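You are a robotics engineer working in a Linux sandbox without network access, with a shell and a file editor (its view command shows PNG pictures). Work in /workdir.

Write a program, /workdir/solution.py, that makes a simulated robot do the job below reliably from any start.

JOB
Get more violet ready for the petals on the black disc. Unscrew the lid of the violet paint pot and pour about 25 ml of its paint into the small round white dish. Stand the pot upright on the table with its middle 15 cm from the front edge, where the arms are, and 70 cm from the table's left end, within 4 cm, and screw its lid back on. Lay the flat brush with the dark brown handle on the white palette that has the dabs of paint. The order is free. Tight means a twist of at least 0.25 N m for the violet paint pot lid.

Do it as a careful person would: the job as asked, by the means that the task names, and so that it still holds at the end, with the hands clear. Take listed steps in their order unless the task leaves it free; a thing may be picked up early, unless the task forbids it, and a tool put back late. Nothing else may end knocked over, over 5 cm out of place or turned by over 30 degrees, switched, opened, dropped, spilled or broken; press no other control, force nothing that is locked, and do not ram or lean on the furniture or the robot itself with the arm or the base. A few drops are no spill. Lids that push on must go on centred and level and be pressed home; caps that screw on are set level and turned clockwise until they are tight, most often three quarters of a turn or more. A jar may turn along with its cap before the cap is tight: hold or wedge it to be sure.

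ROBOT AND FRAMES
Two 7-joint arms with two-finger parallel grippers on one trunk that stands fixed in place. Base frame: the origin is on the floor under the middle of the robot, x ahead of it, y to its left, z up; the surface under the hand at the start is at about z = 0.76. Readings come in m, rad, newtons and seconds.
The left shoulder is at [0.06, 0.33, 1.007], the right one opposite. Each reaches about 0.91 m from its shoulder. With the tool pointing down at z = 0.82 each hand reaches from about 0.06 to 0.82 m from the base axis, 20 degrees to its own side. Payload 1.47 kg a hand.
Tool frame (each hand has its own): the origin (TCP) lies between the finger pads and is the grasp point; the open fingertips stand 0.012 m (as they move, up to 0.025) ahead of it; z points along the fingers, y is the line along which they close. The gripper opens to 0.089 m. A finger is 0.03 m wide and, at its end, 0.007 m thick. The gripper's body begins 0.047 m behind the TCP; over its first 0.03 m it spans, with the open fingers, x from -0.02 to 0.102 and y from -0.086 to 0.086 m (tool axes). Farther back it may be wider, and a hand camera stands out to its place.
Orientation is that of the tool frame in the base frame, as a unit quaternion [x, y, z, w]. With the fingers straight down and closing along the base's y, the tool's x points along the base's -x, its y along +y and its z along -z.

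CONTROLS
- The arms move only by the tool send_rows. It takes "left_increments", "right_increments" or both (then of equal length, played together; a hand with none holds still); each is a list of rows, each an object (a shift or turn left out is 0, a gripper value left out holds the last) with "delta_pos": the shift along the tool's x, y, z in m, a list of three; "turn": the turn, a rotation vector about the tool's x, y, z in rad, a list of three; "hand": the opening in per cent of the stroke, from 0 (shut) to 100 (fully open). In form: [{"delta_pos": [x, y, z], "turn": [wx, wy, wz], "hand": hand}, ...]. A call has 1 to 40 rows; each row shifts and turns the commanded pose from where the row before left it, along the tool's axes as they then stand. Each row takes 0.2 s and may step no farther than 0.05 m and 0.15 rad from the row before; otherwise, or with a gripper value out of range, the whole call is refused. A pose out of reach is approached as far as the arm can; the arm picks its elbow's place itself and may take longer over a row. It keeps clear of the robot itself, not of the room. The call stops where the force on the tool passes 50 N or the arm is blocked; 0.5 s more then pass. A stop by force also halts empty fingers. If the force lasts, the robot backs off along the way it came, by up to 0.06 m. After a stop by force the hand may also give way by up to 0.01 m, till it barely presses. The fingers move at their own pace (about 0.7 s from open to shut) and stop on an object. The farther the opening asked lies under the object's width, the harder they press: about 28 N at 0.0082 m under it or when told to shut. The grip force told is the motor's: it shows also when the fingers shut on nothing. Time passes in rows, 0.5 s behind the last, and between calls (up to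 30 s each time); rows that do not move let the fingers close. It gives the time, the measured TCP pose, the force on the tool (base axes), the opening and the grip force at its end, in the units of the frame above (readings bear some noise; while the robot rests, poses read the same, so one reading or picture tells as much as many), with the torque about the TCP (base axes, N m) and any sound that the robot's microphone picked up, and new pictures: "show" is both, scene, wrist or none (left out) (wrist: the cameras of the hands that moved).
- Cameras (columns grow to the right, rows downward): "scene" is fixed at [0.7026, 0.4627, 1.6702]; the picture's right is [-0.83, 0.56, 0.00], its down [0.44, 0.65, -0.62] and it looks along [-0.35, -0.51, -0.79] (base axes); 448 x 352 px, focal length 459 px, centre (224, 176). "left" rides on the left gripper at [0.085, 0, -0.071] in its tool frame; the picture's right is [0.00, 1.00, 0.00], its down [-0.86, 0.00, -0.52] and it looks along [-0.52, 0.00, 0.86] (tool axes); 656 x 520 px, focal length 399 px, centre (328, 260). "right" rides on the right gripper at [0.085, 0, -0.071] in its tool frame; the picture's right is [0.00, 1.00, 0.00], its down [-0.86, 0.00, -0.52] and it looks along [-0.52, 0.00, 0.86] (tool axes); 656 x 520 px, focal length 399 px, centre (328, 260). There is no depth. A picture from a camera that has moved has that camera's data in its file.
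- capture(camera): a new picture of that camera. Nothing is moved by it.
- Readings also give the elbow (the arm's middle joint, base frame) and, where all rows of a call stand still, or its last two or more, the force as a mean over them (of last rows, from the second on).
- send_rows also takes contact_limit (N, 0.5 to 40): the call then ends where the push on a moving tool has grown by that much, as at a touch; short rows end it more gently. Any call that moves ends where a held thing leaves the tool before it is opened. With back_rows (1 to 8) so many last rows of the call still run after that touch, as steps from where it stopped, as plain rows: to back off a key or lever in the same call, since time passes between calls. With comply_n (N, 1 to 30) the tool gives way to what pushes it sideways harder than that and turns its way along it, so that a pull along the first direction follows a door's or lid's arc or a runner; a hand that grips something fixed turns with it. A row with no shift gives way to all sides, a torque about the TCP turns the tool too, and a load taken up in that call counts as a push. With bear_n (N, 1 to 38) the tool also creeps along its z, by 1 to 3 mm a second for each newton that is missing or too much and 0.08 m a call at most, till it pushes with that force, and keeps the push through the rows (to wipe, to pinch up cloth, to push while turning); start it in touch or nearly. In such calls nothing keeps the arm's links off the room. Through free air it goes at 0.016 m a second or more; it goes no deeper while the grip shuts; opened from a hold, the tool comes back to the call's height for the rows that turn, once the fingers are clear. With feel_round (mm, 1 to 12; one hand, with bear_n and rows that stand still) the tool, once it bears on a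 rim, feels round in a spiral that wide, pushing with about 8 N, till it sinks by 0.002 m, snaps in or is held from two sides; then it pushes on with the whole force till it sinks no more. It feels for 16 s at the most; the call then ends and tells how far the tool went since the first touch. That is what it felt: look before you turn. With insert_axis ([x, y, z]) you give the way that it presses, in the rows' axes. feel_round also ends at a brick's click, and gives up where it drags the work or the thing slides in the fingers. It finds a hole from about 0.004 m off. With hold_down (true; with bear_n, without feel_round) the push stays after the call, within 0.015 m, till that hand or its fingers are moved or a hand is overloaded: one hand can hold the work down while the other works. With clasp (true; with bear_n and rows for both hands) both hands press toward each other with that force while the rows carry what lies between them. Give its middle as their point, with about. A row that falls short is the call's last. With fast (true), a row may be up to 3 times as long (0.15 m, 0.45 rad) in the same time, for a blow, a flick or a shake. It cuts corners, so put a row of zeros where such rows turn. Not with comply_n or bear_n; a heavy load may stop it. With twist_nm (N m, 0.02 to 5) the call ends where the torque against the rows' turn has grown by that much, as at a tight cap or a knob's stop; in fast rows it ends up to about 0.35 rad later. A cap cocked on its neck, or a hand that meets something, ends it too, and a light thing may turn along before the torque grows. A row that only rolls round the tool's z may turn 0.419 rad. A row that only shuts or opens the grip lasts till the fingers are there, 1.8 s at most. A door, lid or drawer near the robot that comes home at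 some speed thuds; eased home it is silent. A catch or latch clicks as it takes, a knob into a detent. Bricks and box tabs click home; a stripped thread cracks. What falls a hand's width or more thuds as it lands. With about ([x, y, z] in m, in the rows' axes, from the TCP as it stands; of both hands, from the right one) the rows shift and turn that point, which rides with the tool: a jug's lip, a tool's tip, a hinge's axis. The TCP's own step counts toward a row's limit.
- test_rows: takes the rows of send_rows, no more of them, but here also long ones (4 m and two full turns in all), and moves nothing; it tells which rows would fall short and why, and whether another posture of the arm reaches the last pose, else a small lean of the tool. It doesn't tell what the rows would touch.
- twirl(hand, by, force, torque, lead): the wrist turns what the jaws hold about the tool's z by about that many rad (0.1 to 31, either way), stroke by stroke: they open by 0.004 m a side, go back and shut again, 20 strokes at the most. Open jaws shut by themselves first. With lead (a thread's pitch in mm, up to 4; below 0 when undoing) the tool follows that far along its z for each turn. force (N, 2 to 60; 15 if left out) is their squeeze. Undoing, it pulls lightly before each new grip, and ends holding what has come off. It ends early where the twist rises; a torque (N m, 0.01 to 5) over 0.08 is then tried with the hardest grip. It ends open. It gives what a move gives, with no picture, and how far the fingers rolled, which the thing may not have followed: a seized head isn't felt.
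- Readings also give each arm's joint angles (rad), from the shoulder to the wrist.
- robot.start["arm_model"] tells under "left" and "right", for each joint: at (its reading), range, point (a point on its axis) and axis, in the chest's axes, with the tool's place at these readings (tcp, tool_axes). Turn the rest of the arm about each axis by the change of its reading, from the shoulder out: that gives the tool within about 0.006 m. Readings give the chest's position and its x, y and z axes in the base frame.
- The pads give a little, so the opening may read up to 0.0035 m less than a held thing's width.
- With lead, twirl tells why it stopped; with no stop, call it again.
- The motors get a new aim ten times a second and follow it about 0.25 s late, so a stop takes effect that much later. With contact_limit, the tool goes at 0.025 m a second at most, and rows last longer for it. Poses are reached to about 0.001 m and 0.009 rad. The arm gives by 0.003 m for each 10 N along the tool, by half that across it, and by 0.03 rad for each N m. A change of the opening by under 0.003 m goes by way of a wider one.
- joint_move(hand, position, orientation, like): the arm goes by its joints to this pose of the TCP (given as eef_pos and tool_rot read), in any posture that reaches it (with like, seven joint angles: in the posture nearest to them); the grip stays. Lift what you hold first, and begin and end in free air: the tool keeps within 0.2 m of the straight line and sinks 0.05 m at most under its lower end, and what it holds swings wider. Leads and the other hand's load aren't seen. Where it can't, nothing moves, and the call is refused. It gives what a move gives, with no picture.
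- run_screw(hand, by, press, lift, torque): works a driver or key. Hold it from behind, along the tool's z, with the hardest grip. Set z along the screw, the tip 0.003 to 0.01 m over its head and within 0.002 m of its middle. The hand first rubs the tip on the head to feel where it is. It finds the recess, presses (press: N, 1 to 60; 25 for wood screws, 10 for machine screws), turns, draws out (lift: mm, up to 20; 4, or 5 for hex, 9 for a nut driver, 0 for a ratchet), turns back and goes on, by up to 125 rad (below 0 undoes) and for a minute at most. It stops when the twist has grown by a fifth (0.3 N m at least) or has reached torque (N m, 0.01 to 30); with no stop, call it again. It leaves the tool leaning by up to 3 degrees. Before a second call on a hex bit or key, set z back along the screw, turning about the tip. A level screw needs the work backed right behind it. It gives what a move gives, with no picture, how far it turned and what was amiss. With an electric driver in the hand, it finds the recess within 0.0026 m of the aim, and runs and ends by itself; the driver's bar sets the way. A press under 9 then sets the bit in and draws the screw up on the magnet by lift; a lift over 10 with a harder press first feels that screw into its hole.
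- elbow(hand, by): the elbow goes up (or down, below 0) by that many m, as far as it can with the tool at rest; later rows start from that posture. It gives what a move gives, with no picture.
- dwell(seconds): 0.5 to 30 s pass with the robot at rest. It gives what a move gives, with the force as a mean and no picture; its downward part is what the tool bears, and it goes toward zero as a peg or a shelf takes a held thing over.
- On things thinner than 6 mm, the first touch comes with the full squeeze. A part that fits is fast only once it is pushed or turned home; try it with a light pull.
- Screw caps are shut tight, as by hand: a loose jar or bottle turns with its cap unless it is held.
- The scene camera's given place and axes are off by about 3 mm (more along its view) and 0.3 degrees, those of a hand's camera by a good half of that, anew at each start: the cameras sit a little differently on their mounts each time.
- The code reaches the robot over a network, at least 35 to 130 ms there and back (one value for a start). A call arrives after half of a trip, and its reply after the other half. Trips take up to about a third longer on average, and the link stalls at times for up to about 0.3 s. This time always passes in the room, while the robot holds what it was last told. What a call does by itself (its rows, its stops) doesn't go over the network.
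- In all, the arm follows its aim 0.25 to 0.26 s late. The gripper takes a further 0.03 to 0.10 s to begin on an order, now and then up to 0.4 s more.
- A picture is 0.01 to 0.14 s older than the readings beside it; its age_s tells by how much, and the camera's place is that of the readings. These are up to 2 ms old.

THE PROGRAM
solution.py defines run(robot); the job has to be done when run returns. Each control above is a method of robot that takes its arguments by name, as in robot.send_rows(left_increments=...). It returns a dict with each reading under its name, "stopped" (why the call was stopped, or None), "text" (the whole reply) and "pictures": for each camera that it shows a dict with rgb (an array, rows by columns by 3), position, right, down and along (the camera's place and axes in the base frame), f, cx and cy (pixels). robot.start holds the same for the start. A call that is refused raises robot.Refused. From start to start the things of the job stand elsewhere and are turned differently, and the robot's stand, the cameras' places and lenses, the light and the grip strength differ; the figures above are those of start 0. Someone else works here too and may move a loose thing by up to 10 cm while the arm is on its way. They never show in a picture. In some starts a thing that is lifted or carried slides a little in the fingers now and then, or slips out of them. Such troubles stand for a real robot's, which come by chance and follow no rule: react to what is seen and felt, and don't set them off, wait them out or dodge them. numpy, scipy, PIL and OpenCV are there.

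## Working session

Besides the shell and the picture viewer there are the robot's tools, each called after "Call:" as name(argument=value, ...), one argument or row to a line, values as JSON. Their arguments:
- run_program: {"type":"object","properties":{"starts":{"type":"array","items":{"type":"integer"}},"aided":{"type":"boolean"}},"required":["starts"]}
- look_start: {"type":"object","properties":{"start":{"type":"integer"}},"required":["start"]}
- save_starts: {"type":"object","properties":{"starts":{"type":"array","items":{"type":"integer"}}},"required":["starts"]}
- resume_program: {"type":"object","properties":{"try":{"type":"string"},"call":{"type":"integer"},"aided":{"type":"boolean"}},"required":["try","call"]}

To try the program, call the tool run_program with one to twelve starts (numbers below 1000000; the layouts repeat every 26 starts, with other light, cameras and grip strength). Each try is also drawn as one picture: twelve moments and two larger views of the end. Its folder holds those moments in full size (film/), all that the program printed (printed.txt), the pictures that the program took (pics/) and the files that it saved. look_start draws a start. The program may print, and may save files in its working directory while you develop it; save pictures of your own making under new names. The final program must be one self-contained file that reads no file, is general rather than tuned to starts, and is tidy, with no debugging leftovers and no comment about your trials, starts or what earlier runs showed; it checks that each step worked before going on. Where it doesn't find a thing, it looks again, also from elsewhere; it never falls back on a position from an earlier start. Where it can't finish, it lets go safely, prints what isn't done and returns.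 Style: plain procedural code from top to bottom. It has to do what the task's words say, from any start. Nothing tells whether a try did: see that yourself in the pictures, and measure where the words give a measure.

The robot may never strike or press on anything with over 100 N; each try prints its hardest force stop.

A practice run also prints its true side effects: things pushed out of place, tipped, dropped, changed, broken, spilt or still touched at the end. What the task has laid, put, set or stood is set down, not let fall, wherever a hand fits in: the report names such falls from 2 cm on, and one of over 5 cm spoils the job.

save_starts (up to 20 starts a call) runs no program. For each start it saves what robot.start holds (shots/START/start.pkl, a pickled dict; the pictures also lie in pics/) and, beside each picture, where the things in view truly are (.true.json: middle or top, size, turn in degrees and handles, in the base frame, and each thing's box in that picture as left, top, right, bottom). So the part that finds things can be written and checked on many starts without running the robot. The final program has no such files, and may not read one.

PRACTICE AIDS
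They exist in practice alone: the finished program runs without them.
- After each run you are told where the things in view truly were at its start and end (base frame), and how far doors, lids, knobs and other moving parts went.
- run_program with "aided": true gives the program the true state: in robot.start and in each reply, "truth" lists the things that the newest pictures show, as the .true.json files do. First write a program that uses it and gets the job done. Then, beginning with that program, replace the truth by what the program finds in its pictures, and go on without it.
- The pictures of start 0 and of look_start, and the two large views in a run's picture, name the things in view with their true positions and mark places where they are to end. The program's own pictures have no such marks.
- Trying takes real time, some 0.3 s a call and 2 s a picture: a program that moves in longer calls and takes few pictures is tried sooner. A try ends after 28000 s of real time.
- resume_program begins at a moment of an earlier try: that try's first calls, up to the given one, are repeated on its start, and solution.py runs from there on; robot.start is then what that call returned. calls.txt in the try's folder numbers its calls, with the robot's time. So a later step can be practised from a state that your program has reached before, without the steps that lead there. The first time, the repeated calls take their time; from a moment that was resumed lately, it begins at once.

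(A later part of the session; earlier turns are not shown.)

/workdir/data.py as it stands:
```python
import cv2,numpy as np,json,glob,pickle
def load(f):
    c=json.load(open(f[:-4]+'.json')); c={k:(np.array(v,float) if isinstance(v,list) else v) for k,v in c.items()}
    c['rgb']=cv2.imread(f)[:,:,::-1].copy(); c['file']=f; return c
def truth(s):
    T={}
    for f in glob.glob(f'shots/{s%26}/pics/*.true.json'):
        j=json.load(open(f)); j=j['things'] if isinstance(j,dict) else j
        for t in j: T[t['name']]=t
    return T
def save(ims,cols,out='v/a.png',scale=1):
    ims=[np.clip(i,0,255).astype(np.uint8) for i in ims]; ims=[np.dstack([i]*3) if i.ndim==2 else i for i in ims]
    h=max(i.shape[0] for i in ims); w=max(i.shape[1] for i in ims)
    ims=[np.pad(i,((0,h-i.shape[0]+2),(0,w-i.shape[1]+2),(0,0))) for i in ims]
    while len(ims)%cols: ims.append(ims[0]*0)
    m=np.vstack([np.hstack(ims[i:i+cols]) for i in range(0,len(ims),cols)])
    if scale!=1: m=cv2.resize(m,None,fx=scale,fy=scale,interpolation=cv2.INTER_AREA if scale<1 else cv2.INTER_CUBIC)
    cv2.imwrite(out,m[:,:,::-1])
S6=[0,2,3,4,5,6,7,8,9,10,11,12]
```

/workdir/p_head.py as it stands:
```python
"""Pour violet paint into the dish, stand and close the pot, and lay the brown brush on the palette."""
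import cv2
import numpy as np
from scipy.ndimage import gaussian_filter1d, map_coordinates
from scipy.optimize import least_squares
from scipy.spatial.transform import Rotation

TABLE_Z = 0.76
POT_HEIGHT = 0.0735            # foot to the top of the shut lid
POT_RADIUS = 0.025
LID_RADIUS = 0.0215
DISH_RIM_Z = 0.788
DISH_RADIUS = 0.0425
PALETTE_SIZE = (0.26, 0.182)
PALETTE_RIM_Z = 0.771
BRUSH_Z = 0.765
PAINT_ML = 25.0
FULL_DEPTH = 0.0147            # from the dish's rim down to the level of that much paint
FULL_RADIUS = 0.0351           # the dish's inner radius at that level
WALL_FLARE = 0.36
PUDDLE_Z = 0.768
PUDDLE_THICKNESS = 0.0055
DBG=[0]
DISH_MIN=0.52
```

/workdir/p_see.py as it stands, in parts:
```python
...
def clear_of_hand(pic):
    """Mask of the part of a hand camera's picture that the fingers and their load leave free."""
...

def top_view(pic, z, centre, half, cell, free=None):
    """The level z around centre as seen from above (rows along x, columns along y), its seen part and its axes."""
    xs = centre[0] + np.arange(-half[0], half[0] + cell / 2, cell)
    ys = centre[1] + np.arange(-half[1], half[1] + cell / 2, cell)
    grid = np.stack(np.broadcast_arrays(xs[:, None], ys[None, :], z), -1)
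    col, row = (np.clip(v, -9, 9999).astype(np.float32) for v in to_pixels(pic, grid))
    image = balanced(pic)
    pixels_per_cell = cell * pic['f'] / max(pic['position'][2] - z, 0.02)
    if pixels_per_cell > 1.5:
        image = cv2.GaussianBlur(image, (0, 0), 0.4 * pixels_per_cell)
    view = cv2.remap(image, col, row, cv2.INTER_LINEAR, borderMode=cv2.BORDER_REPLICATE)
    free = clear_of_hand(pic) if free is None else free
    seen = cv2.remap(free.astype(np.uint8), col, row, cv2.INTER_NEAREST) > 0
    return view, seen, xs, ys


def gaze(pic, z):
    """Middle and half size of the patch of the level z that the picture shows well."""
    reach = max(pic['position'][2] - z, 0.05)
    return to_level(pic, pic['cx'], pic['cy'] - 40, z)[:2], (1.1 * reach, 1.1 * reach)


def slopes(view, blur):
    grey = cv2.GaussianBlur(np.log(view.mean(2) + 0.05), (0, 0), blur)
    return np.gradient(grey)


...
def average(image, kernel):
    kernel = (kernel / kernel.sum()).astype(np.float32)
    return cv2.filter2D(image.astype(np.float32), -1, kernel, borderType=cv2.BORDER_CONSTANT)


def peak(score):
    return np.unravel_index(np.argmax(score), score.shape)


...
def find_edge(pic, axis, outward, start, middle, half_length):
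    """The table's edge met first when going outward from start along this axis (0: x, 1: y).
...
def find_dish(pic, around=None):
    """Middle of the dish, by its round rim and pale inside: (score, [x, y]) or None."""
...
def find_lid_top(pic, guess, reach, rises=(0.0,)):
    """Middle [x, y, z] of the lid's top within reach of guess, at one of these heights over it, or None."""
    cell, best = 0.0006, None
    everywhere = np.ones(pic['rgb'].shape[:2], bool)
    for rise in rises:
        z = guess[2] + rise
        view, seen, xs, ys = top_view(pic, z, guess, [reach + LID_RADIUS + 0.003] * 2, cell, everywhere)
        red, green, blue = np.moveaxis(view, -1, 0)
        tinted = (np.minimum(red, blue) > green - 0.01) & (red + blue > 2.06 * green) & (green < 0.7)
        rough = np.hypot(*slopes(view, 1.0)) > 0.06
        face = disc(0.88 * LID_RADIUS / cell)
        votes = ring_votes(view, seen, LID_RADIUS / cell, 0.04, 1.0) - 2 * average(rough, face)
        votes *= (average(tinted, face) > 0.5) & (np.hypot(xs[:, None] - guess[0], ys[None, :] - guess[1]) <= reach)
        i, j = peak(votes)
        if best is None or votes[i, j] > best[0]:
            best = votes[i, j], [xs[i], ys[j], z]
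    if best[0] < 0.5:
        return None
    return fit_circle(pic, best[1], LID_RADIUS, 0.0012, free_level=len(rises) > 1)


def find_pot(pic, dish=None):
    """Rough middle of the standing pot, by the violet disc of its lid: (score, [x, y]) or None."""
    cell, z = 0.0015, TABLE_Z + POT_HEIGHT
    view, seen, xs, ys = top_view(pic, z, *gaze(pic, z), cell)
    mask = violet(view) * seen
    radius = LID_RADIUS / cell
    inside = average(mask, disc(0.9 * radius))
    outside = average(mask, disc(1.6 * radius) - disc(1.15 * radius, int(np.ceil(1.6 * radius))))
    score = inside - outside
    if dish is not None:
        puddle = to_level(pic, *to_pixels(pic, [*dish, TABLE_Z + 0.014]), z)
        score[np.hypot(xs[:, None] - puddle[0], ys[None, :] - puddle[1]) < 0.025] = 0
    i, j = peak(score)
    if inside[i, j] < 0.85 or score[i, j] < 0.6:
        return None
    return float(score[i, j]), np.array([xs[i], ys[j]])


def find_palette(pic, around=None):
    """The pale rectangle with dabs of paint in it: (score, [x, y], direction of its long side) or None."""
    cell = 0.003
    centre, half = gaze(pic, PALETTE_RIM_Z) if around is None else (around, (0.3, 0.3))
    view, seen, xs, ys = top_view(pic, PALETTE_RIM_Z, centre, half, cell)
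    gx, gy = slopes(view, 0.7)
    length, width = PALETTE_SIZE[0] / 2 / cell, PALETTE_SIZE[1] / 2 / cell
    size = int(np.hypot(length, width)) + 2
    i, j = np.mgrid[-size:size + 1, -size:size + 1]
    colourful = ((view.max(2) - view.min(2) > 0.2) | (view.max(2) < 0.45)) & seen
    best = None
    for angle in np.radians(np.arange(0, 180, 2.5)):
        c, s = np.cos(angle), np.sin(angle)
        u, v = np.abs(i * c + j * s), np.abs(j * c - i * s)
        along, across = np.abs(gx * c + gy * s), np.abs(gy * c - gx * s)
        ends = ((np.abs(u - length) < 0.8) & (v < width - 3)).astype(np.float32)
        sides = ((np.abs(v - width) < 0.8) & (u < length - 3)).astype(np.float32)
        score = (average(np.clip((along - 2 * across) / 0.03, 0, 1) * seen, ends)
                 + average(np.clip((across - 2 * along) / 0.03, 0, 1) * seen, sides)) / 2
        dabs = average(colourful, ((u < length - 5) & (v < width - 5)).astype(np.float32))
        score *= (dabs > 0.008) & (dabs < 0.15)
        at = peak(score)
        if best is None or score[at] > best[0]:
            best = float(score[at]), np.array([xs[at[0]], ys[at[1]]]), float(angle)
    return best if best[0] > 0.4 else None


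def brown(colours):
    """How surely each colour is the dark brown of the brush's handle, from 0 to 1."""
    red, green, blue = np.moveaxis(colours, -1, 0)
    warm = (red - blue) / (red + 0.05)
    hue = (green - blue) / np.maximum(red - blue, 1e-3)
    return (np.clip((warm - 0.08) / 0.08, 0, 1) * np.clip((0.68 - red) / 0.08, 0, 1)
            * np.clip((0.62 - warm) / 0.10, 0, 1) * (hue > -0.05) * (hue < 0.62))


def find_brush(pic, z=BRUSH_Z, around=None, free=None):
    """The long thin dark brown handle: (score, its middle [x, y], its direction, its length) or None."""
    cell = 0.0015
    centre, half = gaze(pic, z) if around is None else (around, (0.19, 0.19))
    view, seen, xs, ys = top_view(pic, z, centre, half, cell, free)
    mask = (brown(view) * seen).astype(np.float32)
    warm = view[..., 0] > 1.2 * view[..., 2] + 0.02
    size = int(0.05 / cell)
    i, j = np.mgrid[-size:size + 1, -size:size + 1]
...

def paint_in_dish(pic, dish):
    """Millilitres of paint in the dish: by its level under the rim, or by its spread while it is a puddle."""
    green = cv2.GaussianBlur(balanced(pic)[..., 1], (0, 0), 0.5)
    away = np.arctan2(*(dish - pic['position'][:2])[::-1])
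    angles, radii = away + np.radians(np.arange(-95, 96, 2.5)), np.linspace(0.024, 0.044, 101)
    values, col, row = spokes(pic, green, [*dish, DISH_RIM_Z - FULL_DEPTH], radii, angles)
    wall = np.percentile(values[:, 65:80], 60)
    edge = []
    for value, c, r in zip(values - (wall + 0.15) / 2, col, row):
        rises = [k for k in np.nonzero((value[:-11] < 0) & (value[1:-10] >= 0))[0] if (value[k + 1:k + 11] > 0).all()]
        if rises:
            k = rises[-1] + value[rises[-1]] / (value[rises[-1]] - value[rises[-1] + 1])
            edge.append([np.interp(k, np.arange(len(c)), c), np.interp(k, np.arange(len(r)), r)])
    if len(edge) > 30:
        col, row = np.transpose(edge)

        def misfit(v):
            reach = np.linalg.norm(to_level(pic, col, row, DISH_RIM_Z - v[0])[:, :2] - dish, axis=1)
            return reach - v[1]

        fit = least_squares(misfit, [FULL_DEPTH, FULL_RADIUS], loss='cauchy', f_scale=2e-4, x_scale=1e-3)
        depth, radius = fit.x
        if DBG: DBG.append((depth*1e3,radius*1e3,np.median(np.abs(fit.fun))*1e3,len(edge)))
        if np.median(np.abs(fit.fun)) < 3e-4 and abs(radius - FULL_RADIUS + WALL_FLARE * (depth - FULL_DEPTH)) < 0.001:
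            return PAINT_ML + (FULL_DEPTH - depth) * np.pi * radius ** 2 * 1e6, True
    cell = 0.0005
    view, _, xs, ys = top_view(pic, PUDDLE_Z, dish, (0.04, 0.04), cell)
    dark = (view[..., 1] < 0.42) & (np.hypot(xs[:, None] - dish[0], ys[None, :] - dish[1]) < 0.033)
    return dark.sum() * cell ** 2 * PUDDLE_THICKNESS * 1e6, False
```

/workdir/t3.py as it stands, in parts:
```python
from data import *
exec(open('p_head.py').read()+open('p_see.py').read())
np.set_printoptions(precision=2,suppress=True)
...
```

View /workdir/v/a.png

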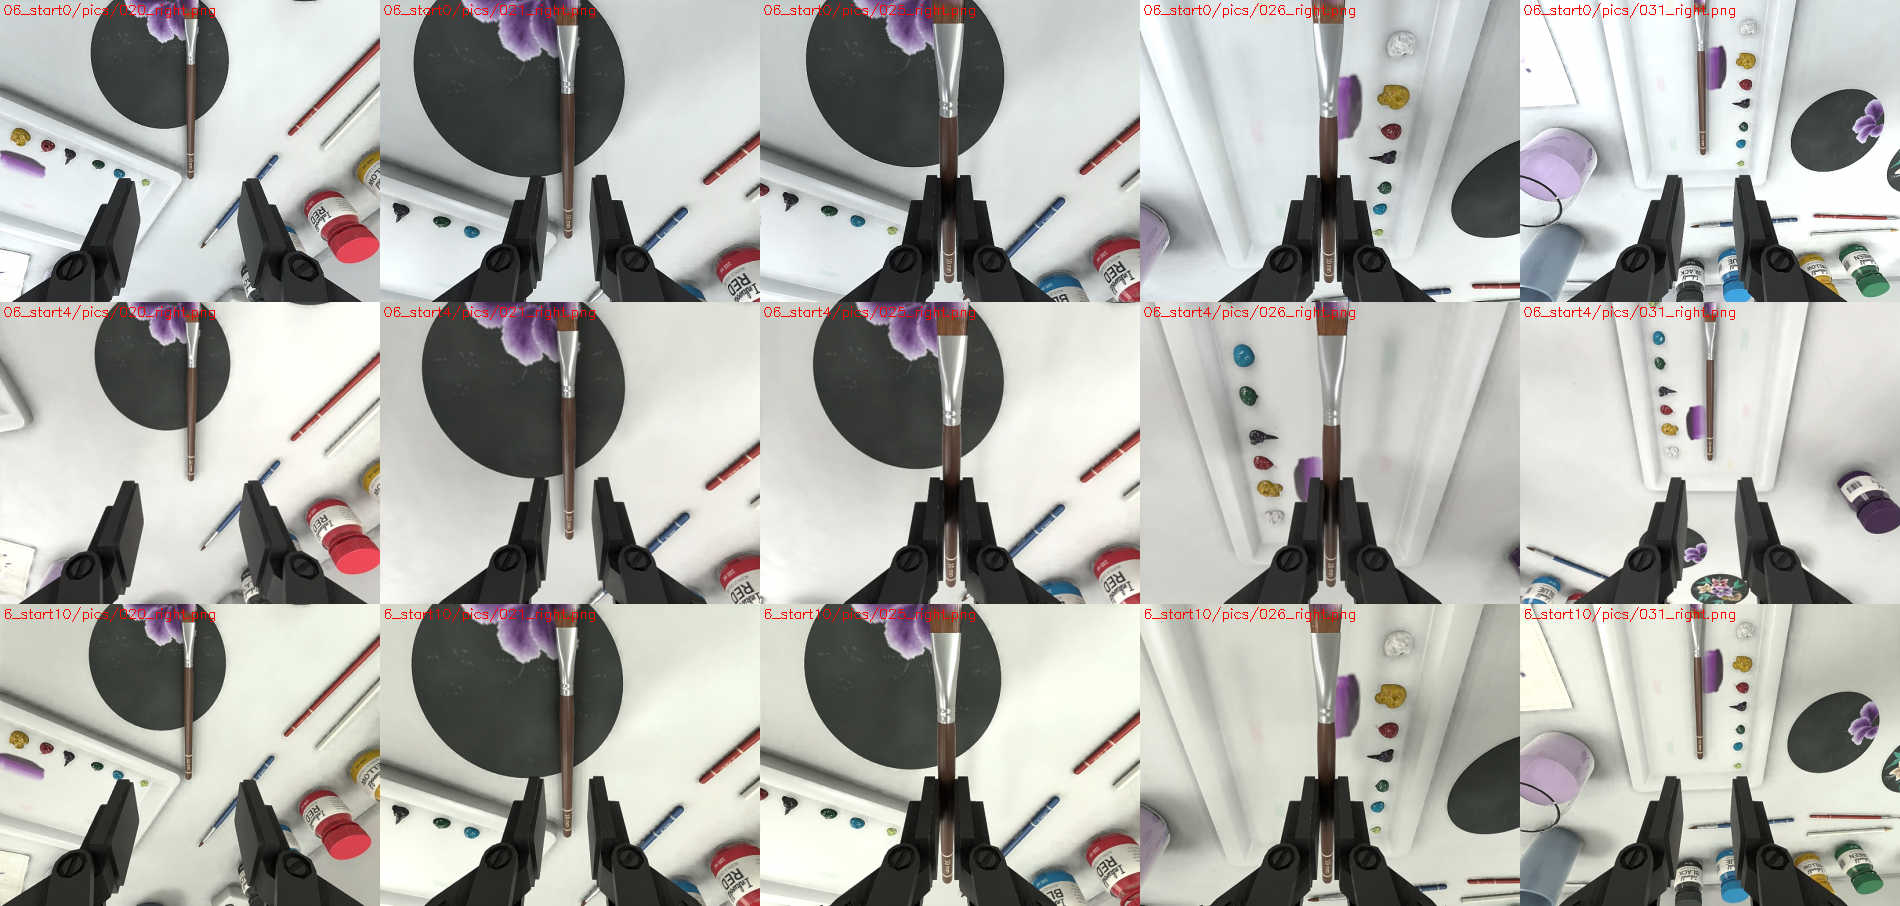

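```bash
cd /workdir; python3 - <<'E'
s=open('p_see.py').read()
a=s.index("def find_brush"); b=s.index('def paint_in_dish')
s=s[:a]+'''def find_brush(pic, around=None):
    """The long thin dark brown handle: (score, middle of the brush [x, y], unit vector to its head) or None."""
    cell = 0.0015
    centre, half = gaze(pic, BRUSH_Z) if around is None else (around, (0.21, 0.21))
    view, seen, xs, ys = top_view(pic, BRUSH_Z, centre, half, cell, whole=True)
    mask = brown(view) * seen
    warm = (view[..., 0] > 1.2 * view[..., 2] + 0.02) & seen
    size = int(0.05 / cell)
    i, j = np.mgrid[-size:size + 1, -size:size + 1]
    best = None
    for angle in np.radians(np.arange(0, 180, 4)):
        c, s = np.cos(angle), np.sin(angle)
        u, v = np.abs(i * c + j * s) * cell, np.abs(j * c - i * s) * cell
        core, flanks = (u < 0.045) & (v < 0.0025), (u < 0.045) & (v > 0.007) & (v < 0.012)
        score = average(mask, core) - 2 * average(warm, flanks)
        at = peak(score)
        if best is None or score[at] > best[0]:
            best = float(score[at]), np.array([xs[at[0]], ys[at[1]]]), angle
    score, middle, angle = best
    if score < 0.55:
        return None
    i, j = np.nonzero(mask > 0.4)
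    points = np.stack([xs[i], ys[j]], -1)
    for _ in range(3):
        along, across = heading(angle), heading(angle + np.pi / 2)
        u, v = (points - middle) @ along, (points - middle) @ across
        on = np.nonzero(np.abs(v) < 0.006)[0]
        on = on[np.argsort(u[on])]
        pieces = np.split(on, np.nonzero(np.diff(u[on]) > 0.012)[0] + 1)
        on = max(pieces, key=lambda piece: np.sum(np.abs(u[piece]) < 0.045))
        slope, offset = np.polyfit(u[on], v[on], 1)
        halfway = np.mean(np.percentile(u[on], [0.5, 99.5]))
        middle = middle + halfway * along + (offset + slope * halfway) * across
        angle += np.arctan(slope)
    i, j = np.nonzero(warm & (view[..., 0] > 1.35 * view[..., 1]))
    points = np.stack([xs[i], ys[j]], -1) - middle
    u, v = points @ heading(angle), points @ heading(angle + np.pi / 2)
    bristles = np.sign(u[(np.abs(np.abs(u) - 0.102) < 0.02) & (np.abs(v) < 0.008)]).sum()
    head = heading(angle) * (-1 if bristles < 0 else 1)
    return score, middle + head * (0.016 if abs(bristles) > 8 else 0.0), head


'''+s[b:]
s=s.replace("def top_view(pic, z, centre, half, cell, free=None):","def top_view(pic, z, centre, half, cell, whole=False):")
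s=s.replace("    free = clear_of_hand(pic) if free is None else free\n","    free = np.ones(image.shape[:2], bool) if whole else clear_of_hand(pic)\n")
s=s.replace("    everywhere = np.ones(pic['rgb'].shape[:2], bool)\n","").replace("cell, everywhere)","cell, whole=True)")
s=s.replace("def peak(score):","def heading(angle):\n    return np.array([np.cos(angle), np.sin(angle)])\n\n\ndef peak(score):")
a=s.index("def find_palette"); b=s.index('def brown')
s=s[:a]+'''def find_palette(pic, around=None):
    """The pale rectangle with dabs of paint in it, or None.

    Gives (score, middle [x, y], unit vector along it, unit vector across it away from the dabs).
    """
    cell = 0.003
    centre, half = gaze(pic, PALETTE_RIM_Z) if around is None else (around, (0.3, 0.3))
    view, seen, xs, ys = top_view(pic, PALETTE_RIM_Z, centre, half, cell)
    gx, gy = slopes(view, 0.7)
    length, width = PALETTE_SIZE[0] / 2 / cell, PALETTE_SIZE[1] / 2 / cell
    size = int(np.hypot(length, width)) + 2
    i, j = np.mgrid[-size:size + 1, -size:size + 1]
    painted = (view.max(2) - view.min(2) > 0.2) & seen
    best = None
    for angle in np.radians(np.arange(0, 180, 2.5)):
        c, s = np.cos(angle), np.sin(angle)
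        u, v = np.abs(i * c + j * s), np.abs(j * c - i * s)
        along, across = np.abs(gx * c + gy * s), np.abs(gy * c - gx * s)
        ends = (np.abs(u - length) < 0.8) & (v < width - 3)
        sides = (np.abs(v - width) < 0.8) & (u < length - 3)
        score = (average(np.clip((along - 2 * across) / 0.03, 0, 1) * seen, ends)
                 + average(np.clip((across - 2 * along) / 0.03, 0, 1) * seen, sides)) / 2
        dabs = average(painted, (u < length - 5) & (v < width - 5))
        score *= (dabs > 0.005) & (dabs < 0.15)
        at = peak(score)
        if best is None or score[at] > best[0]:
            best = float(score[at]), np.array([xs[at[0]], ys[at[1]]]), angle
    score, middle, angle = best
    if score < 0.55:
        return None
    along, across = heading(angle), heading(angle + np.pi / 2)
    i, j = np.nonzero(painted)
    dabs = np.stack([xs[i], ys[j]], -1) - middle
    dabs = dabs[(np.abs(dabs @ along) < (length - 5) * cell) & (np.abs(dabs @ across) < (width - 5) * cell)]
    return score, middle, along, across if np.sum(dabs @ across) < 0 else -across


'''+s[b:]
s=s.replace("def find_pot(pic, dish=None):","def find_pot(pic, dish=None):")
s=s.replace("""WALL_FLARE * (depth - FULL_DEPTH)) < 0.001:""","""WALL_FLARE * (depth - FULL_DEPTH)) < 0.0012:""")
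s=s.replace("        if DBG: DBG.append((depth*1e3,radius*1e3,np.median(np.abs(fit.fun))*1e3,len(edge)))\n","")
s=s.replace("DISH_MIN","0.52")
s=s.replace('''"""Millilitres of paint in the dish: by its level under the rim, or by its spread while it is a puddle."""''','''"""Millilitres of paint in the dish, and whether read from a settled level rather than a puddle's spread."""''')
open('p_see.py','w').write(s)
h=open('p_head.py').read().replace('DBG=[0]\n','').replace('DISH_MIN=0.52\n','')
h=h.replace("import cv2\n","import re\n\nimport cv2\n")
h+='''ML_PER_DEGREE = 1.9
FROM_FRONT, FROM_LEFT = 0.15, 0.70
TWIST = 0.45                   # N m, well over what counts as tight

SHOULDER = {'left': np.array([0.06, 0.33]), 'right': np.array([0.06, -0.33])}
SIDE = {'left': 1, 'right': -1}
CAMERA_OFFSET = np.array([0.085, 0.0, -0.071])
TIP = 0.0245                   # fingertips ahead of the TCP
OVER_LID = 0.0045              # TCP over the lid's top when gripping it
OVER_FOOT = 0.026              # TCP over the pot's foot when gripping its body
LIP = np.array([-0.044, 0.0, 0.019])   # the pouring lip in the frame of the hand that holds the body
HANDOVER = np.array([0.42, 0.13, 0.96])
UP = np.array([0.0, 0.0, 1.0])
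# Where the hands look from: TCP x, y, z, then the tool's azimuth and pitch in degrees.
VIEWS = {'left': [(0.34, 0.20, 1.15, 0, 108), (0.56, 0.18, 1.10, 5, 100), (0.36, 0.00, 1.15, -10, 108),
                  (0.36, 0.42, 1.15, 40, 108)],
         'right': [(0.58, -0.16, 1.10, 0, 100), (0.34, -0.15, 1.15, 0, 108), (0.58, 0.02, 1.08, 0, 96),
                   (0.46, -0.36, 1.15, -30, 104)]}
END_VIEWS = [(0.33, 0.62, 1.15, 80, 100), (0.42, 0.72, 1.10, 85, 108), (0.30, 0.58, 1.22, 75, 92)]
PARK = {'left': (0.34, 0.40, 1.12, 45, 90), 'right': (0.36, -0.36, 1.12, -45, 90)}

latest = {}                    # the newest readings


class NotDone(Exception):
    """A step that could not be finished."""
'''
open('p_head.py','w').write(h)
E
cat > p_move.py <<'E'


# ---------------------------------------------------------------- moving


def note(reply):
    latest.update(reply)
    return reply


def turn(vector):
    return Rotation.from_rotvec(vector).as_matrix()


def tool(azimuth, pitch=90.0):
    """Tool axes with the fingers pitched down toward this azimuth (degrees) and closing level."""
    azimuth, pitch = np.radians([azimuth, pitch])
    z = np.array([np.cos(azimuth) * np.cos(pitch), np.sin(azimuth) * np.cos(pitch), -np.sin(pitch)])
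    y = np.array([-np.sin(azimuth), np.cos(azimuth), 0.0])
    return np.column_stack([np.cross(y, z), y, z])


def stance(view):
    return np.array(view[:3], float), tool(*view[3:])


def pose(hand):
    return np.array(latest[hand + '_eef_pos'], float), Rotation.from_quat(latest[hand + '_tool_rot']).as_matrix()


def width(hand):
    return latest[hand + '_gripper_width']


def bearing(hand, place):
    return np.degrees(np.arctan2(*(place[:2] - SHOULDER[hand])[::-1]))


def azimuth_of(axes):
    return np.degrees(np.arctan2(-axes[0, 1], axes[1, 1]))


def wrapped(degrees):
    return (degrees + 180) % 360 - 180


def wrist_angle(hand, place, azimuth):
    """About where the last joint stands, in degrees, with the tool pointing down; its range ends near +-175."""
    return wrapped(SIDE[hand] * (azimuth - bearing(hand, place)) - 180)


def between(first, second, share):
    spin = Rotation.from_matrix(first[1].T @ second[1]).as_rotvec()
    return first[0] + share * (second[0] - first[0]), first[1] @ turn(share * spin)


def follow(robot, paths, speed=0.24, spin=0.72, opening=None, rest=2, **options):
    """Take each named hand through its list of poses, easing in and out. Gives why it was stopped, or None."""
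    paths = {hand: [pose(hand)] + list(path) for hand, path in paths.items()}
    times = {}
    for hand, path in paths.items():
        legs = [max(np.linalg.norm(b[0] - a[0]) / speed, Rotation.from_matrix(a[1].T @ b[1]).magnitude() / spin, 1e-6)
                for a, b in zip(path, path[1:])]
        times[hand] = np.r_[0, np.cumsum(legs)]
    count = int(np.ceil(1.5 * max(t[-1] for t in times.values()) / 0.2))
    shares = np.linspace(0, 1, count + 1)
    rows = {}
    for hand, path in paths.items():
        at = np.interp(shares ** 2 * (3 - 2 * shares) * times[hand][-1], times[hand], np.arange(len(path)))
        leg = np.minimum(at.astype(int), len(path) - 2)
        poses = [between(path[k], path[k + 1], share - k) for k, share in zip(leg, at)]
        rows[hand] = [{'delta_pos': (a[1].T @ (b[0] - a[0])).tolist(),
                       'turn': Rotation.from_matrix(a[1].T @ b[1]).as_rotvec().tolist()}
                      for a, b in zip(poses, poses[1:])] + [{} for _ in range(rest)]
        if opening is not None:
            rows[hand][0]['hand'] = opening
    for first in range(0, count + rest, 40):
        reply = note(robot.send_rows(**{hand + '_increments': rows[hand][first:first + 40] for hand in rows}, **options))
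        if reply['stopped']:
            return reply['stopped']
    return None


def move(robot, hand, place, axes=None, **options):
    return follow(robot, {hand: [(np.array(place, float), pose(hand)[1] if axes is None else axes)]}, **options)


def shift(robot, hand, by, **options):
    return move(robot, hand, pose(hand)[0] + by, **options)


def way_to(hand, place, axes):
    """Poses to a downward goal, turning round whichever way keeps the wrist inside its range."""
    start = pose(hand)
    yaw = wrapped(azimuth_of(axes) - azimuth_of(start[1]))
    wrist = np.degrees(latest[hand + '_joint angles'][6])
    wrist += SIDE[hand] * (yaw - wrapped(bearing(hand, place) - bearing(hand, start[0])))
    if abs(wrist) > 188:
        yaw -= SIDE[hand] * np.sign(wrist) * 360
    unturned = place, turn(-np.radians(yaw) * UP) @ axes
    path = [(share, *between(start, unturned, share)) for share in np.linspace(0, 1, 9)[1:]]
    return [(at, turn(share * np.radians(yaw) * UP) @ leaning) for share, at, leaning in path]


def travel(robot, hand, place, axes, clear=0.92, **options):
    """Go to a downward pose, over the things on the table where it lies far off."""
    place, here = np.array(place, float), pose(hand)[0]
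    far = np.linalg.norm(place[:2] - here[:2]) > 0.03
    if far and here[2] < clear - 0.01:
        shift(robot, hand, (clear - here[2]) * UP, rest=0)
    path = way_to(hand, place + max(clear - place[2], 0) * far * UP, axes)
    stopped = follow(robot, {hand: path + [(place, axes)]}, **options)
    return stopped or (None if np.linalg.norm(pose(hand)[0] - place) < 0.015 else 'out of reach')


def touch(robot, hand, place, limit):
    """Creep to place; True if something was met on the way."""
    return move(robot, hand, place, speed=0.025, rest=0, contact_limit=limit) is not None


def grip(robot, hand, opening):
    note(robot.send_rows(**{hand + '_increments': [{'hand': opening}]}))
    return width(hand)


def look(robot, hand):
    pic = dict(robot.capture(camera=hand)['pictures'][hand])
    pic.update(position=np.array(pic['position'], float), opening=width(hand))
    return pic


def park(robot, hand):
    travel(robot, hand, *stance(PARK[hand]), rest=1)


def search(robot, hand, finder, name):
    """Look for a thing from each of the hand's viewpoints, twice over."""
    for view in VIEWS[hand] * 2:
        travel(robot, hand, *stance(view), rest=1)
        found = finder(look(robot, hand))
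        if found:
            return found
    raise NotDone(f'the {name} is not to be seen')
E
cat > p_job.py <<'E'


# ---------------------------------------------------------------- the table


def survey(robot):
    """Where the pot is to stand, and the first sight of each thing (None where there was none)."""
    follow(robot, {'left': [stance(END_VIEWS[0])], 'right': [stance(VIEWS['right'][1])]}, opening=100, rest=1)
    end_pic, pics = look(robot, 'left'), [look(robot, 'right')]
    follow(robot, {'left': [stance(VIEWS['left'][0])], 'right': [stance(VIEWS['right'][0])]}, rest=1)
    pics += [look(robot, 'left'), look(robot, 'right')]
    known = {}
    for name, finder in (('dish', find_dish), ('pot', find_pot), ('palette', find_palette), ('brush', find_brush)):
        known[name] = max(filter(None, map(finder, pics)), key=lambda found: found[0], default=None)
    fronts = [find_edge(pic, 0, -1, 0.45, 0.05, 0.25) for pic in pics[:2]]
    known['front'] = max(filter(None, fronts), default=None)
    known['end'] = find_edge(end_pic, 1, 1, 0.5, 0.42, 0.16)
    return known


def standing_place(robot, known):
    """The place on the table that the job names for the pot."""
    front, end = known['front'], known['end']
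    if front is None:
        front = search(robot, 'left', lambda pic: find_edge(pic, 0, -1, 0.45, 0.05, 0.25), "table's front edge")
    for view in END_VIEWS[1:]:
        if end is None:
            travel(robot, 'left', *stance(view), rest=1)
            end = find_edge(look(robot, 'left'), 1, 1, 0.5, 0.42, 0.16)
    if end is None:
        raise NotDone("the table's left end is not to be seen")
    y = end[0] - FROM_LEFT
    return np.array([front[0] + front[1] * (y - 0.05) + FROM_FRONT, y])


# ---------------------------------------------------------------- the brush


def reaching(place, along):
    """Axes of the right hand closing across this direction, leaning out as far as the reach needs."""
    azimuth = np.degrees(np.arctan2(along[1], along[0]))
    azimuth = min((azimuth, azimuth + 180), key=lambda a: abs(wrist_angle('right', place, a) + 45))
    out = place[:2] - SHOULDER['right']
    lean = np.arcsin(np.clip((np.linalg.norm(out) - 0.70) / 0.26, 0, 0.6))
    return turn(lean * np.array([out[1], -out[0], 0]) / np.linalg.norm(out)) @ tool(azimuth)


def holds_brush():
    return 0.005 < width('right') < 0.014


def pick_brush(robot, brush):
    """Close the right hand on the brush and lift it. Gives its head's direction in the tool frame, or None."""
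    for _ in range(6):
        _, middle, head = brush
        axes = reaching(middle, head)
        place = np.r_[middle, BRUSH_Z] - (TIP - 0.002) * axes[:, 2]
        travel(robot, 'right', place + 0.045 * UP, axes, clear=0.88, opening=28, rest=3)
        brush = find_brush(look(robot, 'right'), middle)
        if brush is None:
            return None
        off = brush[1] - middle
        if abs(off @ head) < 0.02 and abs(np.cross(head, off)) < 0.008 and abs(head @ brush[2]) > 0.995:
            break
    else:
        return None
    place[:2] += off - (off @ head) * head
    move(robot, 'right', place + 0.014 * UP, speed=0.1)
    touch(robot, 'right', place - 0.008 * UP, 2.5)
    shift(robot, 'right', 0.0012 * UP, rest=1)
    grip(robot, 'right', 0)
    if holds_brush():
        shift(robot, 'right', 0.07 * UP, speed=0.12)
    return axes.T @ np.r_[head, 0] if holds_brush() else None


def put_brush(robot, palette, head):
    """Lay the held brush along the palette, beside the dabs, if it stays in the hand and the palette in sight."""
    for _ in range(4):
        _, middle, along, aside = palette
        axes = reaching(middle, along)
        pointing = axes @ head
        axes = Rotation.align_vectors([pointing * [1, 1, 0]], [pointing])[0].as_matrix() @ axes
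        place = np.r_[middle + 0.016 * aside - 0.01 * pointing[:2], BRUSH_Z + 0.004] - (TIP - 0.002) * axes[:, 2]
        travel(robot, 'right', place + 0.20 * UP - 0.05 * axes[:, 0], axes, clear=0.88)
        if not holds_brush():
            return
        palette = find_palette(look(robot, 'right'), middle)
        if palette is None:
            palette = search(robot, 'right', find_palette, 'palette')
        elif np.linalg.norm(palette[1] - middle) < 0.015 and abs(palette[2] @ along) > 0.99:
            break
    move(robot, 'right', place + 0.025 * UP, axes, speed=0.18)
    if holds_brush():
        touch(robot, 'right', place - 0.008 * UP, 2.5)
        shift(robot, 'right', 0.0008 * UP, rest=1)
    grip(robot, 'right', 28)
    shift(robot, 'right', 0.06 * UP, speed=0.15, rest=0)


def lies_on(brush, palette):
    _, middle, along, aside = palette
    ends = np.array([brush[1] - 0.077 * brush[2], brush[1] + 0.097 * brush[2]]) - middle
    return np.abs(ends @ along).max() < PALETTE_SIZE[0] / 2 - 0.005 and np.abs(ends @ aside).max() < PALETTE_SIZE[1] / 2 - 0.02


def view_palette(robot, known):
    """Look anew at the palette and for the brush."""
    grip(robot, 'right', 100)
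    known['brush'] = None
    if known['palette']:
        middle = known['palette'][1]
        azimuth = bearing('right', middle) - 25
        pitch = np.interp(np.linalg.norm(middle - SHOULDER['right']), [0.5, 0.75], [108, 92])
        travel(robot, 'right', np.r_[middle - (108 - pitch) * 0.005 * heading(np.radians(azimuth)), 1.08], tool(azimuth, pitch))
        pic = look(robot, 'right')
        known['palette'], known['brush'] = find_palette(pic, middle), find_brush(pic)


def brush_job(robot, known):
    for _ in range(6):
        known['palette'] = known['palette'] or search(robot, 'right', find_palette, 'palette')
        known['brush'] = known['brush'] or search(robot, 'right', find_brush, 'brush')
        if lies_on(known['brush'], known['palette']):
            return
        head = pick_brush(robot, known['brush'])
        if head is None:
            grip(robot, 'right', 28)
        else:
            put_brush(robot, known['palette'], head)
        shift(robot, 'right', max(0.88 - pose('right')[0][2], 0) * UP, rest=0)
        view_palette(robot, known)
    raise NotDone('the brush would not stay on the palette')


# ---------------------------------------------------------------- the pot and its lid


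def holds_lid():
    return 0.039 < width('left') < 0.047


def holds_body():
    return 0.046 < width('right') < 0.054


def lid_depth(robot):
    """How far the lid's top lies along the left tool's z from its TCP, as its camera sees it, or None."""
    place, axes = pose('left')
    pic = look(robot, 'left')
    top = find_lid_top(pic, place - OVER_LID * UP, 0.009, np.arange(-0.014, 0.005, 0.002))
    if top is None:
        return None
    ray = axes.T @ (top - pic['position'])
    return CAMERA_OFFSET[2] - CAMERA_OFFSET[0] * ray[2] / ray[0]


def sight_pot(robot, known):
    """With the open left hand over the standing pot, the middle of its lid's top."""
    for _ in range(5):
        dish = known['dish'] and known['dish'][1]
        known['pot'] = known['pot'] or search(robot, 'left', lambda pic: find_pot(pic, dish), 'violet pot')
        top = np.r_[known['pot'][1], TABLE_Z + POT_HEIGHT]
        travel(robot, 'left', top + 0.09 * UP, tool(bearing('left', top) + 40), opening=100)
        pic = look(robot, 'left')
        seen = find_lid_top(pic, top, 0.025)
        if seen is not None:
            known['pot'] = 1.0, seen[:2]
            return seen
        known['pot'] = find_pot(pic, dish)
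    raise NotDone('the pot is not to be seen standing')


def grip_pot(robot, known):
    """Close the left hand on the lid of the standing pot. Gives the lid's depth in that hand."""
    for _ in range(5):
        top = sight_pot(robot, known)
        move(robot, 'left', top + 0.035 * UP, speed=0.15, rest=3)
        top = find_lid_top(look(robot, 'left'), top, 0.008)
        if top is None:
            continue
        if not touch(robot, 'left', top + OVER_LID * UP, 4):
            grip(robot, 'left', 0)
            if holds_lid():
                return lid_depth(robot)
            grip(robot, 'left', 100)
        shift(robot, 'left', 0.05 * UP, speed=0.1)
    raise NotDone('the pot could not be gripped')


def hand_over(robot, known):
    """Lift the pot by its lid and take its body in the right hand."""
    park(robot, 'right')
    travel(robot, 'right', (0.40, -0.15, 1.05), tool(90), opening=100, rest=0)
    move(robot, 'right', HANDOVER + [0, -0.20, 0], tool(90, 0), rest=0)
    for _ in range(4):
        before = grip_pot(robot, known)
        shift(robot, 'left', (HANDOVER[2] - pose('left')[0][2]) * UP, speed=0.12, rest=0)
        if holds_lid():
            travel(robot, 'left', HANDOVER, tool(0), speed=0.15, rest=3)
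        if holds_lid():
            break
    else:
        raise NotDone('the pot kept slipping out of the hand')
    after = lid_depth(robot)
    slid = 0.0 if before is None or after is None else after - before
    top = pose('left')[0] - (OVER_LID + slid) * UP
    body = top - (POT_HEIGHT - OVER_FOOT) * UP
    move(robot, 'right', body + [0, -0.09, 0], tool(90, 0), rest=3)
    if touch(robot, 'right', body, 5):
        raise NotDone('the right hand met something on its way to the pot')
    grip(robot, 'right', 0)
    if not holds_body():
        raise NotDone('the right hand has no hold on the pot')
    top[:2] = pose('right')[0][0], pose('left')[0][1]
    grip(robot, 'left', 70)
    move(robot, 'left', top + OVER_LID * UP, tool(0), speed=0.05, rest=3)
    return top


def twirl(robot, **options):
    """Turn the lid. Gives how far the fingers rolled and why they stopped."""
    reply = note(robot.twirl(hand='left', **options))
    rolled = re.search(r'fingers rolled: (-?[\d.]+)', reply['text'])
    return abs(float(rolled.group(1))) if rolled else 0.0, reply['stopped'] or ''


def unscrew(robot):
    """Undo the lid and lift it off. Gives the left hand's pose as the lid left the neck."""
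    for force in (40, 55, 60):
        _, why = twirl(robot, by=-12, force=force, lead=-3)
        if 'come off' in why and holds_lid():
            off = pose('left')
            shift(robot, 'left', 0.06 * UP, speed=0.1, rest=1)
            return off
    raise NotDone('the lid would not come off')


def screw_on(robot, off):
    """Feel the lid onto the neck and turn it till it is tight."""
    for _ in range(3):
        travel(robot, 'left', off[0] + 0.05 * UP, off[1], speed=0.15, rest=3)
        if not holds_lid():
            raise NotDone('the lid has left the hand')
        look(robot, 'left')
        move(robot, 'left', off[0] + 0.008 * UP, off[1], speed=0.08, rest=3)
        note(robot.send_rows(left_increments=[{}, {}, {}], bear_n=8, feel_round=6))
        rolled, why = 0.0, ''
        while not why and rolled < 30:
            more, why = twirl(robot, by=12, force=30, torque=TWIST, lead=3)
            rolled += max(more, 1.0)
        if 'torque asked' in why and rolled > 3.0:
            return
        unscrew(robot)
    raise NotDone('the lid would not screw tight')


def set_down(robot, known, goal):
    """Stand the pot, which hangs by its lid in the left hand, on the table at goal, clear of the dish."""
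    spot = goal.copy()
    if known['dish']:
        gap = spot - known['dish'][1]
        spot += gap / np.linalg.norm(gap) * np.clip(DISH_RADIUS + POT_RADIUS + 0.01 - np.linalg.norm(gap), 0, 0.03)
    place = np.r_[spot, TABLE_Z + POT_HEIGHT + OVER_LID]
    travel(robot, 'left', place + 0.05 * UP, tool(azimuth_of(pose('left')[1])), speed=0.15, clear=0.91)
    if holds_lid():
        touch(robot, 'left', place - 0.008 * UP, 3)
        known['pot'] = 1.0, spot
    else:
        known['pot'] = None
    grip(robot, 'left', 100)
    shift(robot, 'left', 0.08 * UP, speed=0.12, rest=1)
    return spot


# ---------------------------------------------------------------- pouring


def pour_azimuth(dish):
    """The way the pot tips: to the left, or more toward the robot where the arm would be cramped."""
    for azimuth in range(90, 150, 10):
        if np.linalg.norm(dish - 0.148 * heading(np.radians(azimuth)) - SHOULDER['right']) > 0.35:
            return azimuth
    return 150


def pouring(dish, tilt):
    """Pose of the right hand with the lip over the dish and the pot tilted by so many degrees."""
    azimuth = pour_azimuth(dish)
    height = np.interp(tilt, [0, 25, 45, 55, 70, 90], [0.175, 0.125, 0.062, 0.046, 0.032, 0.024])
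    axes = tool(azimuth, tilt)
    return np.r_[dish + 0.002 * heading(np.radians(azimuth)), DISH_RIM_Z + height] - axes @ LIP, axes


def tip(robot, dish, start, end, spin):
    tilts = np.linspace(start, end, 2 + int(abs(end - start) / 4))
    return follow(robot, {'right': [pouring(dish, tilt) for tilt in tilts[1:]]}, speed=0.1, spin=spin, rest=0)


def watch_dish(robot, known):
    """Bring the left camera beside the dish and the upright pot over it. Gives the dish's middle."""
    for _ in range(5):
        known['dish'] = known['dish'] or search(robot, 'left', find_dish, 'dish')
        dish = known['dish'][1]
        place, axes = pouring(dish, 15)
        follow(robot, {'right': [(place + 0.025 * UP, axes)]}, speed=0.15, spin=0.4, rest=1)
        travel(robot, 'left', np.r_[dish + [0, 0.08], 0.975], tool(-90, 80), speed=0.18, clear=1.02, rest=3)
        known['dish'] = find_dish(look(robot, 'left'), dish)
        if known['dish'] and np.linalg.norm(known['dish'][1] - dish) < 0.007:
            return known['dish'][1]
        move(robot, 'left', np.r_[np.maximum(dish + [0, 0.2], [0.3, 0.15]), 1.1])
        if not known['dish']:
            move(robot, 'right', (0.45, -0.30, 0.97), tool(90, 0), speed=0.15, spin=0.4)
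    raise NotDone('the dish does not stay in sight')


def pour(robot, known):
    """Tip the pot a little farther each time, till the dish holds enough. Gives the millilitres in it."""
    dish = watch_dish(robot, known)
    tilt, steepest, poured = 15.0, 55.0, 0.0
    for _ in range(14):
        if tilt < steepest - 12:
            tip(robot, dish, tilt, steepest - 10, 0.45)
            tilt = steepest - 10
        tip(robot, dish, tilt, steepest, 0.17)
        tilt = steepest
        note(robot.dwell(seconds=2.5 if poured == 0 and steepest < 56 else 5.5))
        pic = look(robot, 'left')
        seen = find_dish(pic, dish)
        if not holds_body():
            raise NotDone('the open pot has left the hand')
        if seen is None or np.linalg.norm(seen[1] - dish) > 0.01:
            tip(robot, dish, tilt, 15, 0.6)
            known['dish'], tilt = seen, 15.0
            dish = watch_dish(robot, known)
            continue
        poured, _ = paint_in_dish(pic, seen[1])
        if poured > 15.5:
            tip(robot, dish, tilt, tilt - 12, 0.5)
            tilt -= 12
            for _ in range(3):
                note(robot.dwell(seconds=2.5))
                pic = look(robot, 'left')
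                seen = find_dish(pic, dish) or seen
                poured, settled = paint_in_dish(pic, seen[1])
                if settled:
                    break
        print(f'tilt {steepest:.1f}: {poured:.1f} ml')
        if poured > PAINT_ML - 1.5 or steepest >= 85:
            break
        steepest += min((PAINT_ML - poured) / ML_PER_DEGREE, 5.0)
    tip(robot, dish, tilt, 0, 0.5)
    return poured


def paint_job(robot, known):
    goal = standing_place(robot, known)
    top = hand_over(robot, known)
    off = unscrew(robot)
    holding = pose('right')
    look(robot, 'right')
    move(robot, 'left', off[0] + [0, 0.10, 0.10], rest=0)
    poured = pour(robot, known)
    move(robot, 'left', np.r_[np.maximum(pose('left')[0][:2], off[0][:2] + [-0.1, 0.08]), off[0][2] + 0.10], rest=0)
    move(robot, 'right', *holding, speed=0.15, spin=0.4, rest=3)
    look(robot, 'right')
    screw_on(robot, off)
    move(robot, 'left', top + OVER_LID * UP, speed=0.05, rest=3)
    grip(robot, 'left', 0)
    if not holds_lid():
        raise NotDone('the left hand has no hold on the shut pot')
    grip(robot, 'right', 100)
    shift(robot, 'right', [0, -0.12, 0], speed=0.15, rest=0)
    move(robot, 'right', (0.42, -0.15, 1.05), tool(90), rest=0)
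    for _ in range(4):
        spot = set_down(robot, known, goal)
        if np.linalg.norm(sight_pot(robot, known)[:2] - spot) < 0.012:
            print(f'The dish holds about {poured:.0f} ml; the shut pot stands at {np.round(known["pot"][1], 3)}.')
            return
        grip_pot(robot, known)
        shift(robot, 'left', 0.05 * UP, speed=0.12, rest=0)
    raise NotDone('the pot does not stay at its place')


def run(robot):
    note(robot.start)
    known = survey(robot)
    for job in (brush_job, paint_job):
        try:
            job(robot, known)
        except NotDone as why:
            print('Not done:', why)
    park(robot, 'left')
    view_palette(robot, known)
    brush_job(robot, known)
    park(robot, 'right')
E
cat > p_dev.py <<'E'


import time as _t, builtins as _b
_LOG=open('log.txt','w',buffering=1); _T0=_t.time()
def print(*a): _b.print(*a,file=_LOG)
def _short(v):
    if isinstance(v,np.ndarray): return np.array2string(np.round(v,4),separator=' ').replace('\n','')
    if isinstance(v,(tuple,list)): return '('+' '.join(map(_short,v))+')'
    return '%.4f'%v if isinstance(v,(float,np.floating)) else str(v)
def _wrap(name):
    f=globals()[name]
    def g(*a,**k):
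        r=f(*a,**k); print(f"  {name} ->",_short(r)[:150]); return r
    globals()[name]=g
for _n in ('find_dish','find_pot','find_palette','find_brush','find_lid_top','find_edge','lid_depth','paint_in_dish','twirl','standing_place'): _wrap(_n)
class _Spy:
    def __init__(s,r): s._r=r; s.start=r.start; s.Refused=r.Refused; s.n=0
    def __getattr__(s,name):
        def call(**k):
            import sys
            fr=sys._getframe(1); st=[]
            while fr and len(st)<4: st.append(fr.f_code.co_name); fr=fr.f_back
            st=[x for x in st if x not in('follow','move','g','run','<module>')][:2]
            r=getattr(s._r,name)(**k); s.n+=1
            if name=='capture': print(f"#{s.n} pic {k['camera']}"); return r
            hs=[h for h in ('left','right') if h+'_increments' in k or k.get('hand')==h]
            o=' '.join(f"{h[0].upper()}{r[h+'_eef_pos']} az{azimuth_of(Rotation.from_quat(r[h+'_tool_rot']).as_matrix()):.0f} q4 {r[h+'_joint angles'][3]:.2f} q7 {r[h+'_joint angles'][6]:.2f} w{r[h+'_gripper_width']} F{np.linalg.norm(r[h+'_wrist_force']):.0f}" for h in hs)
            ex=[l[:110] for l in r['text'].split('\n') if not l.startswith(('t:','left_','right_','chest','left joints','right joints','fingers','strokes'))]
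            print(f"#{s.n} [{r['t']:.0f}|{_t.time()-_T0:.0f}] {'<'.join(st)} {o}",*(['!!']+ex if ex else [])); return r
        return call
_run=run
def run(robot): _run(_Spy(robot))
E
cat > mk.sh <<'E'
cd /workdir; cat p_head.py p_see.py p_move.py p_job.py "$@" > solution.py; python3 -m pyflakes solution.py 2>/dev/null; python3 -c "import ast;ast.parse(open('solution.py').read())"
E
cat > t2.py <<'E'
from data import *
exec(open('p_head.py').read()+open('p_see.py').read())
np.set_printoptions(precision=1,suppress=True)
for s in S6:
    T=truth(s); B=np.array(T['brown flat brush']['centre'][:2]); out=[]
    for k in ('002','020','021'):
        c=load(f'runs/006_start{s}/pics/{k}_right.png'); c['opening']=0.088 if k=='002' else 0.02
        r=find_brush(c,None if k=='002' else B); out.append(None if r is None else '%.2f %s %.1f'%(r[0],(r[1]-B)*1e3,np.degrees(np.arctan2(r[2][1],r[2][0]))))
    c=load(f'runs/006_start{s}/pics/002_right.png'); c['opening']=0.088; r=find_palette(c)
    print(s,*out,r and (round(r[0],2),r[3]),sep=' | ')
E
python3 t2.py; python3 -c "import scipy,numpy;print(scipy.__version__,numpy.__version__)"; sh mk.sh p_dev.py
```

```text
0 | 1.00 [2.  0.5] 120.3 | 1.00 [ 1.  -2.3] 120.8 | 1.00 [ 0.4 -3.3] 120.8 | (0.84, array([ 0., -1.]))
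2 | 0.98 [-1.   0.8] 120.6 | 0.99 [ 0.6 -0. ] 121.1 | 0.99 [ 1.1 -0.5] 121.2 | (0.86, array([-0., -1.]))
1.16.1 2.3.5Traceback (most recent call last):
  File "/workdir/t2.py", line 7, in <module>
    c=load(f'runs/006_start{s}/pics/{k}_right.png'); c['opening']=0.088 if k=='002' else 0.02
  File "/workdir/data.py", line 3, in load
    c=json.load(open(f[:-4]+'.json')); c={k:(np.array(v,float) if isinstance(v,list) else v) for k,v in c.items()}
                ~~~~^^^^^^^^^^^^^^^^
FileNotFoundError: [Errno 2] No such file or directory: 'runs/006_start3/pics/020_right.json'
```

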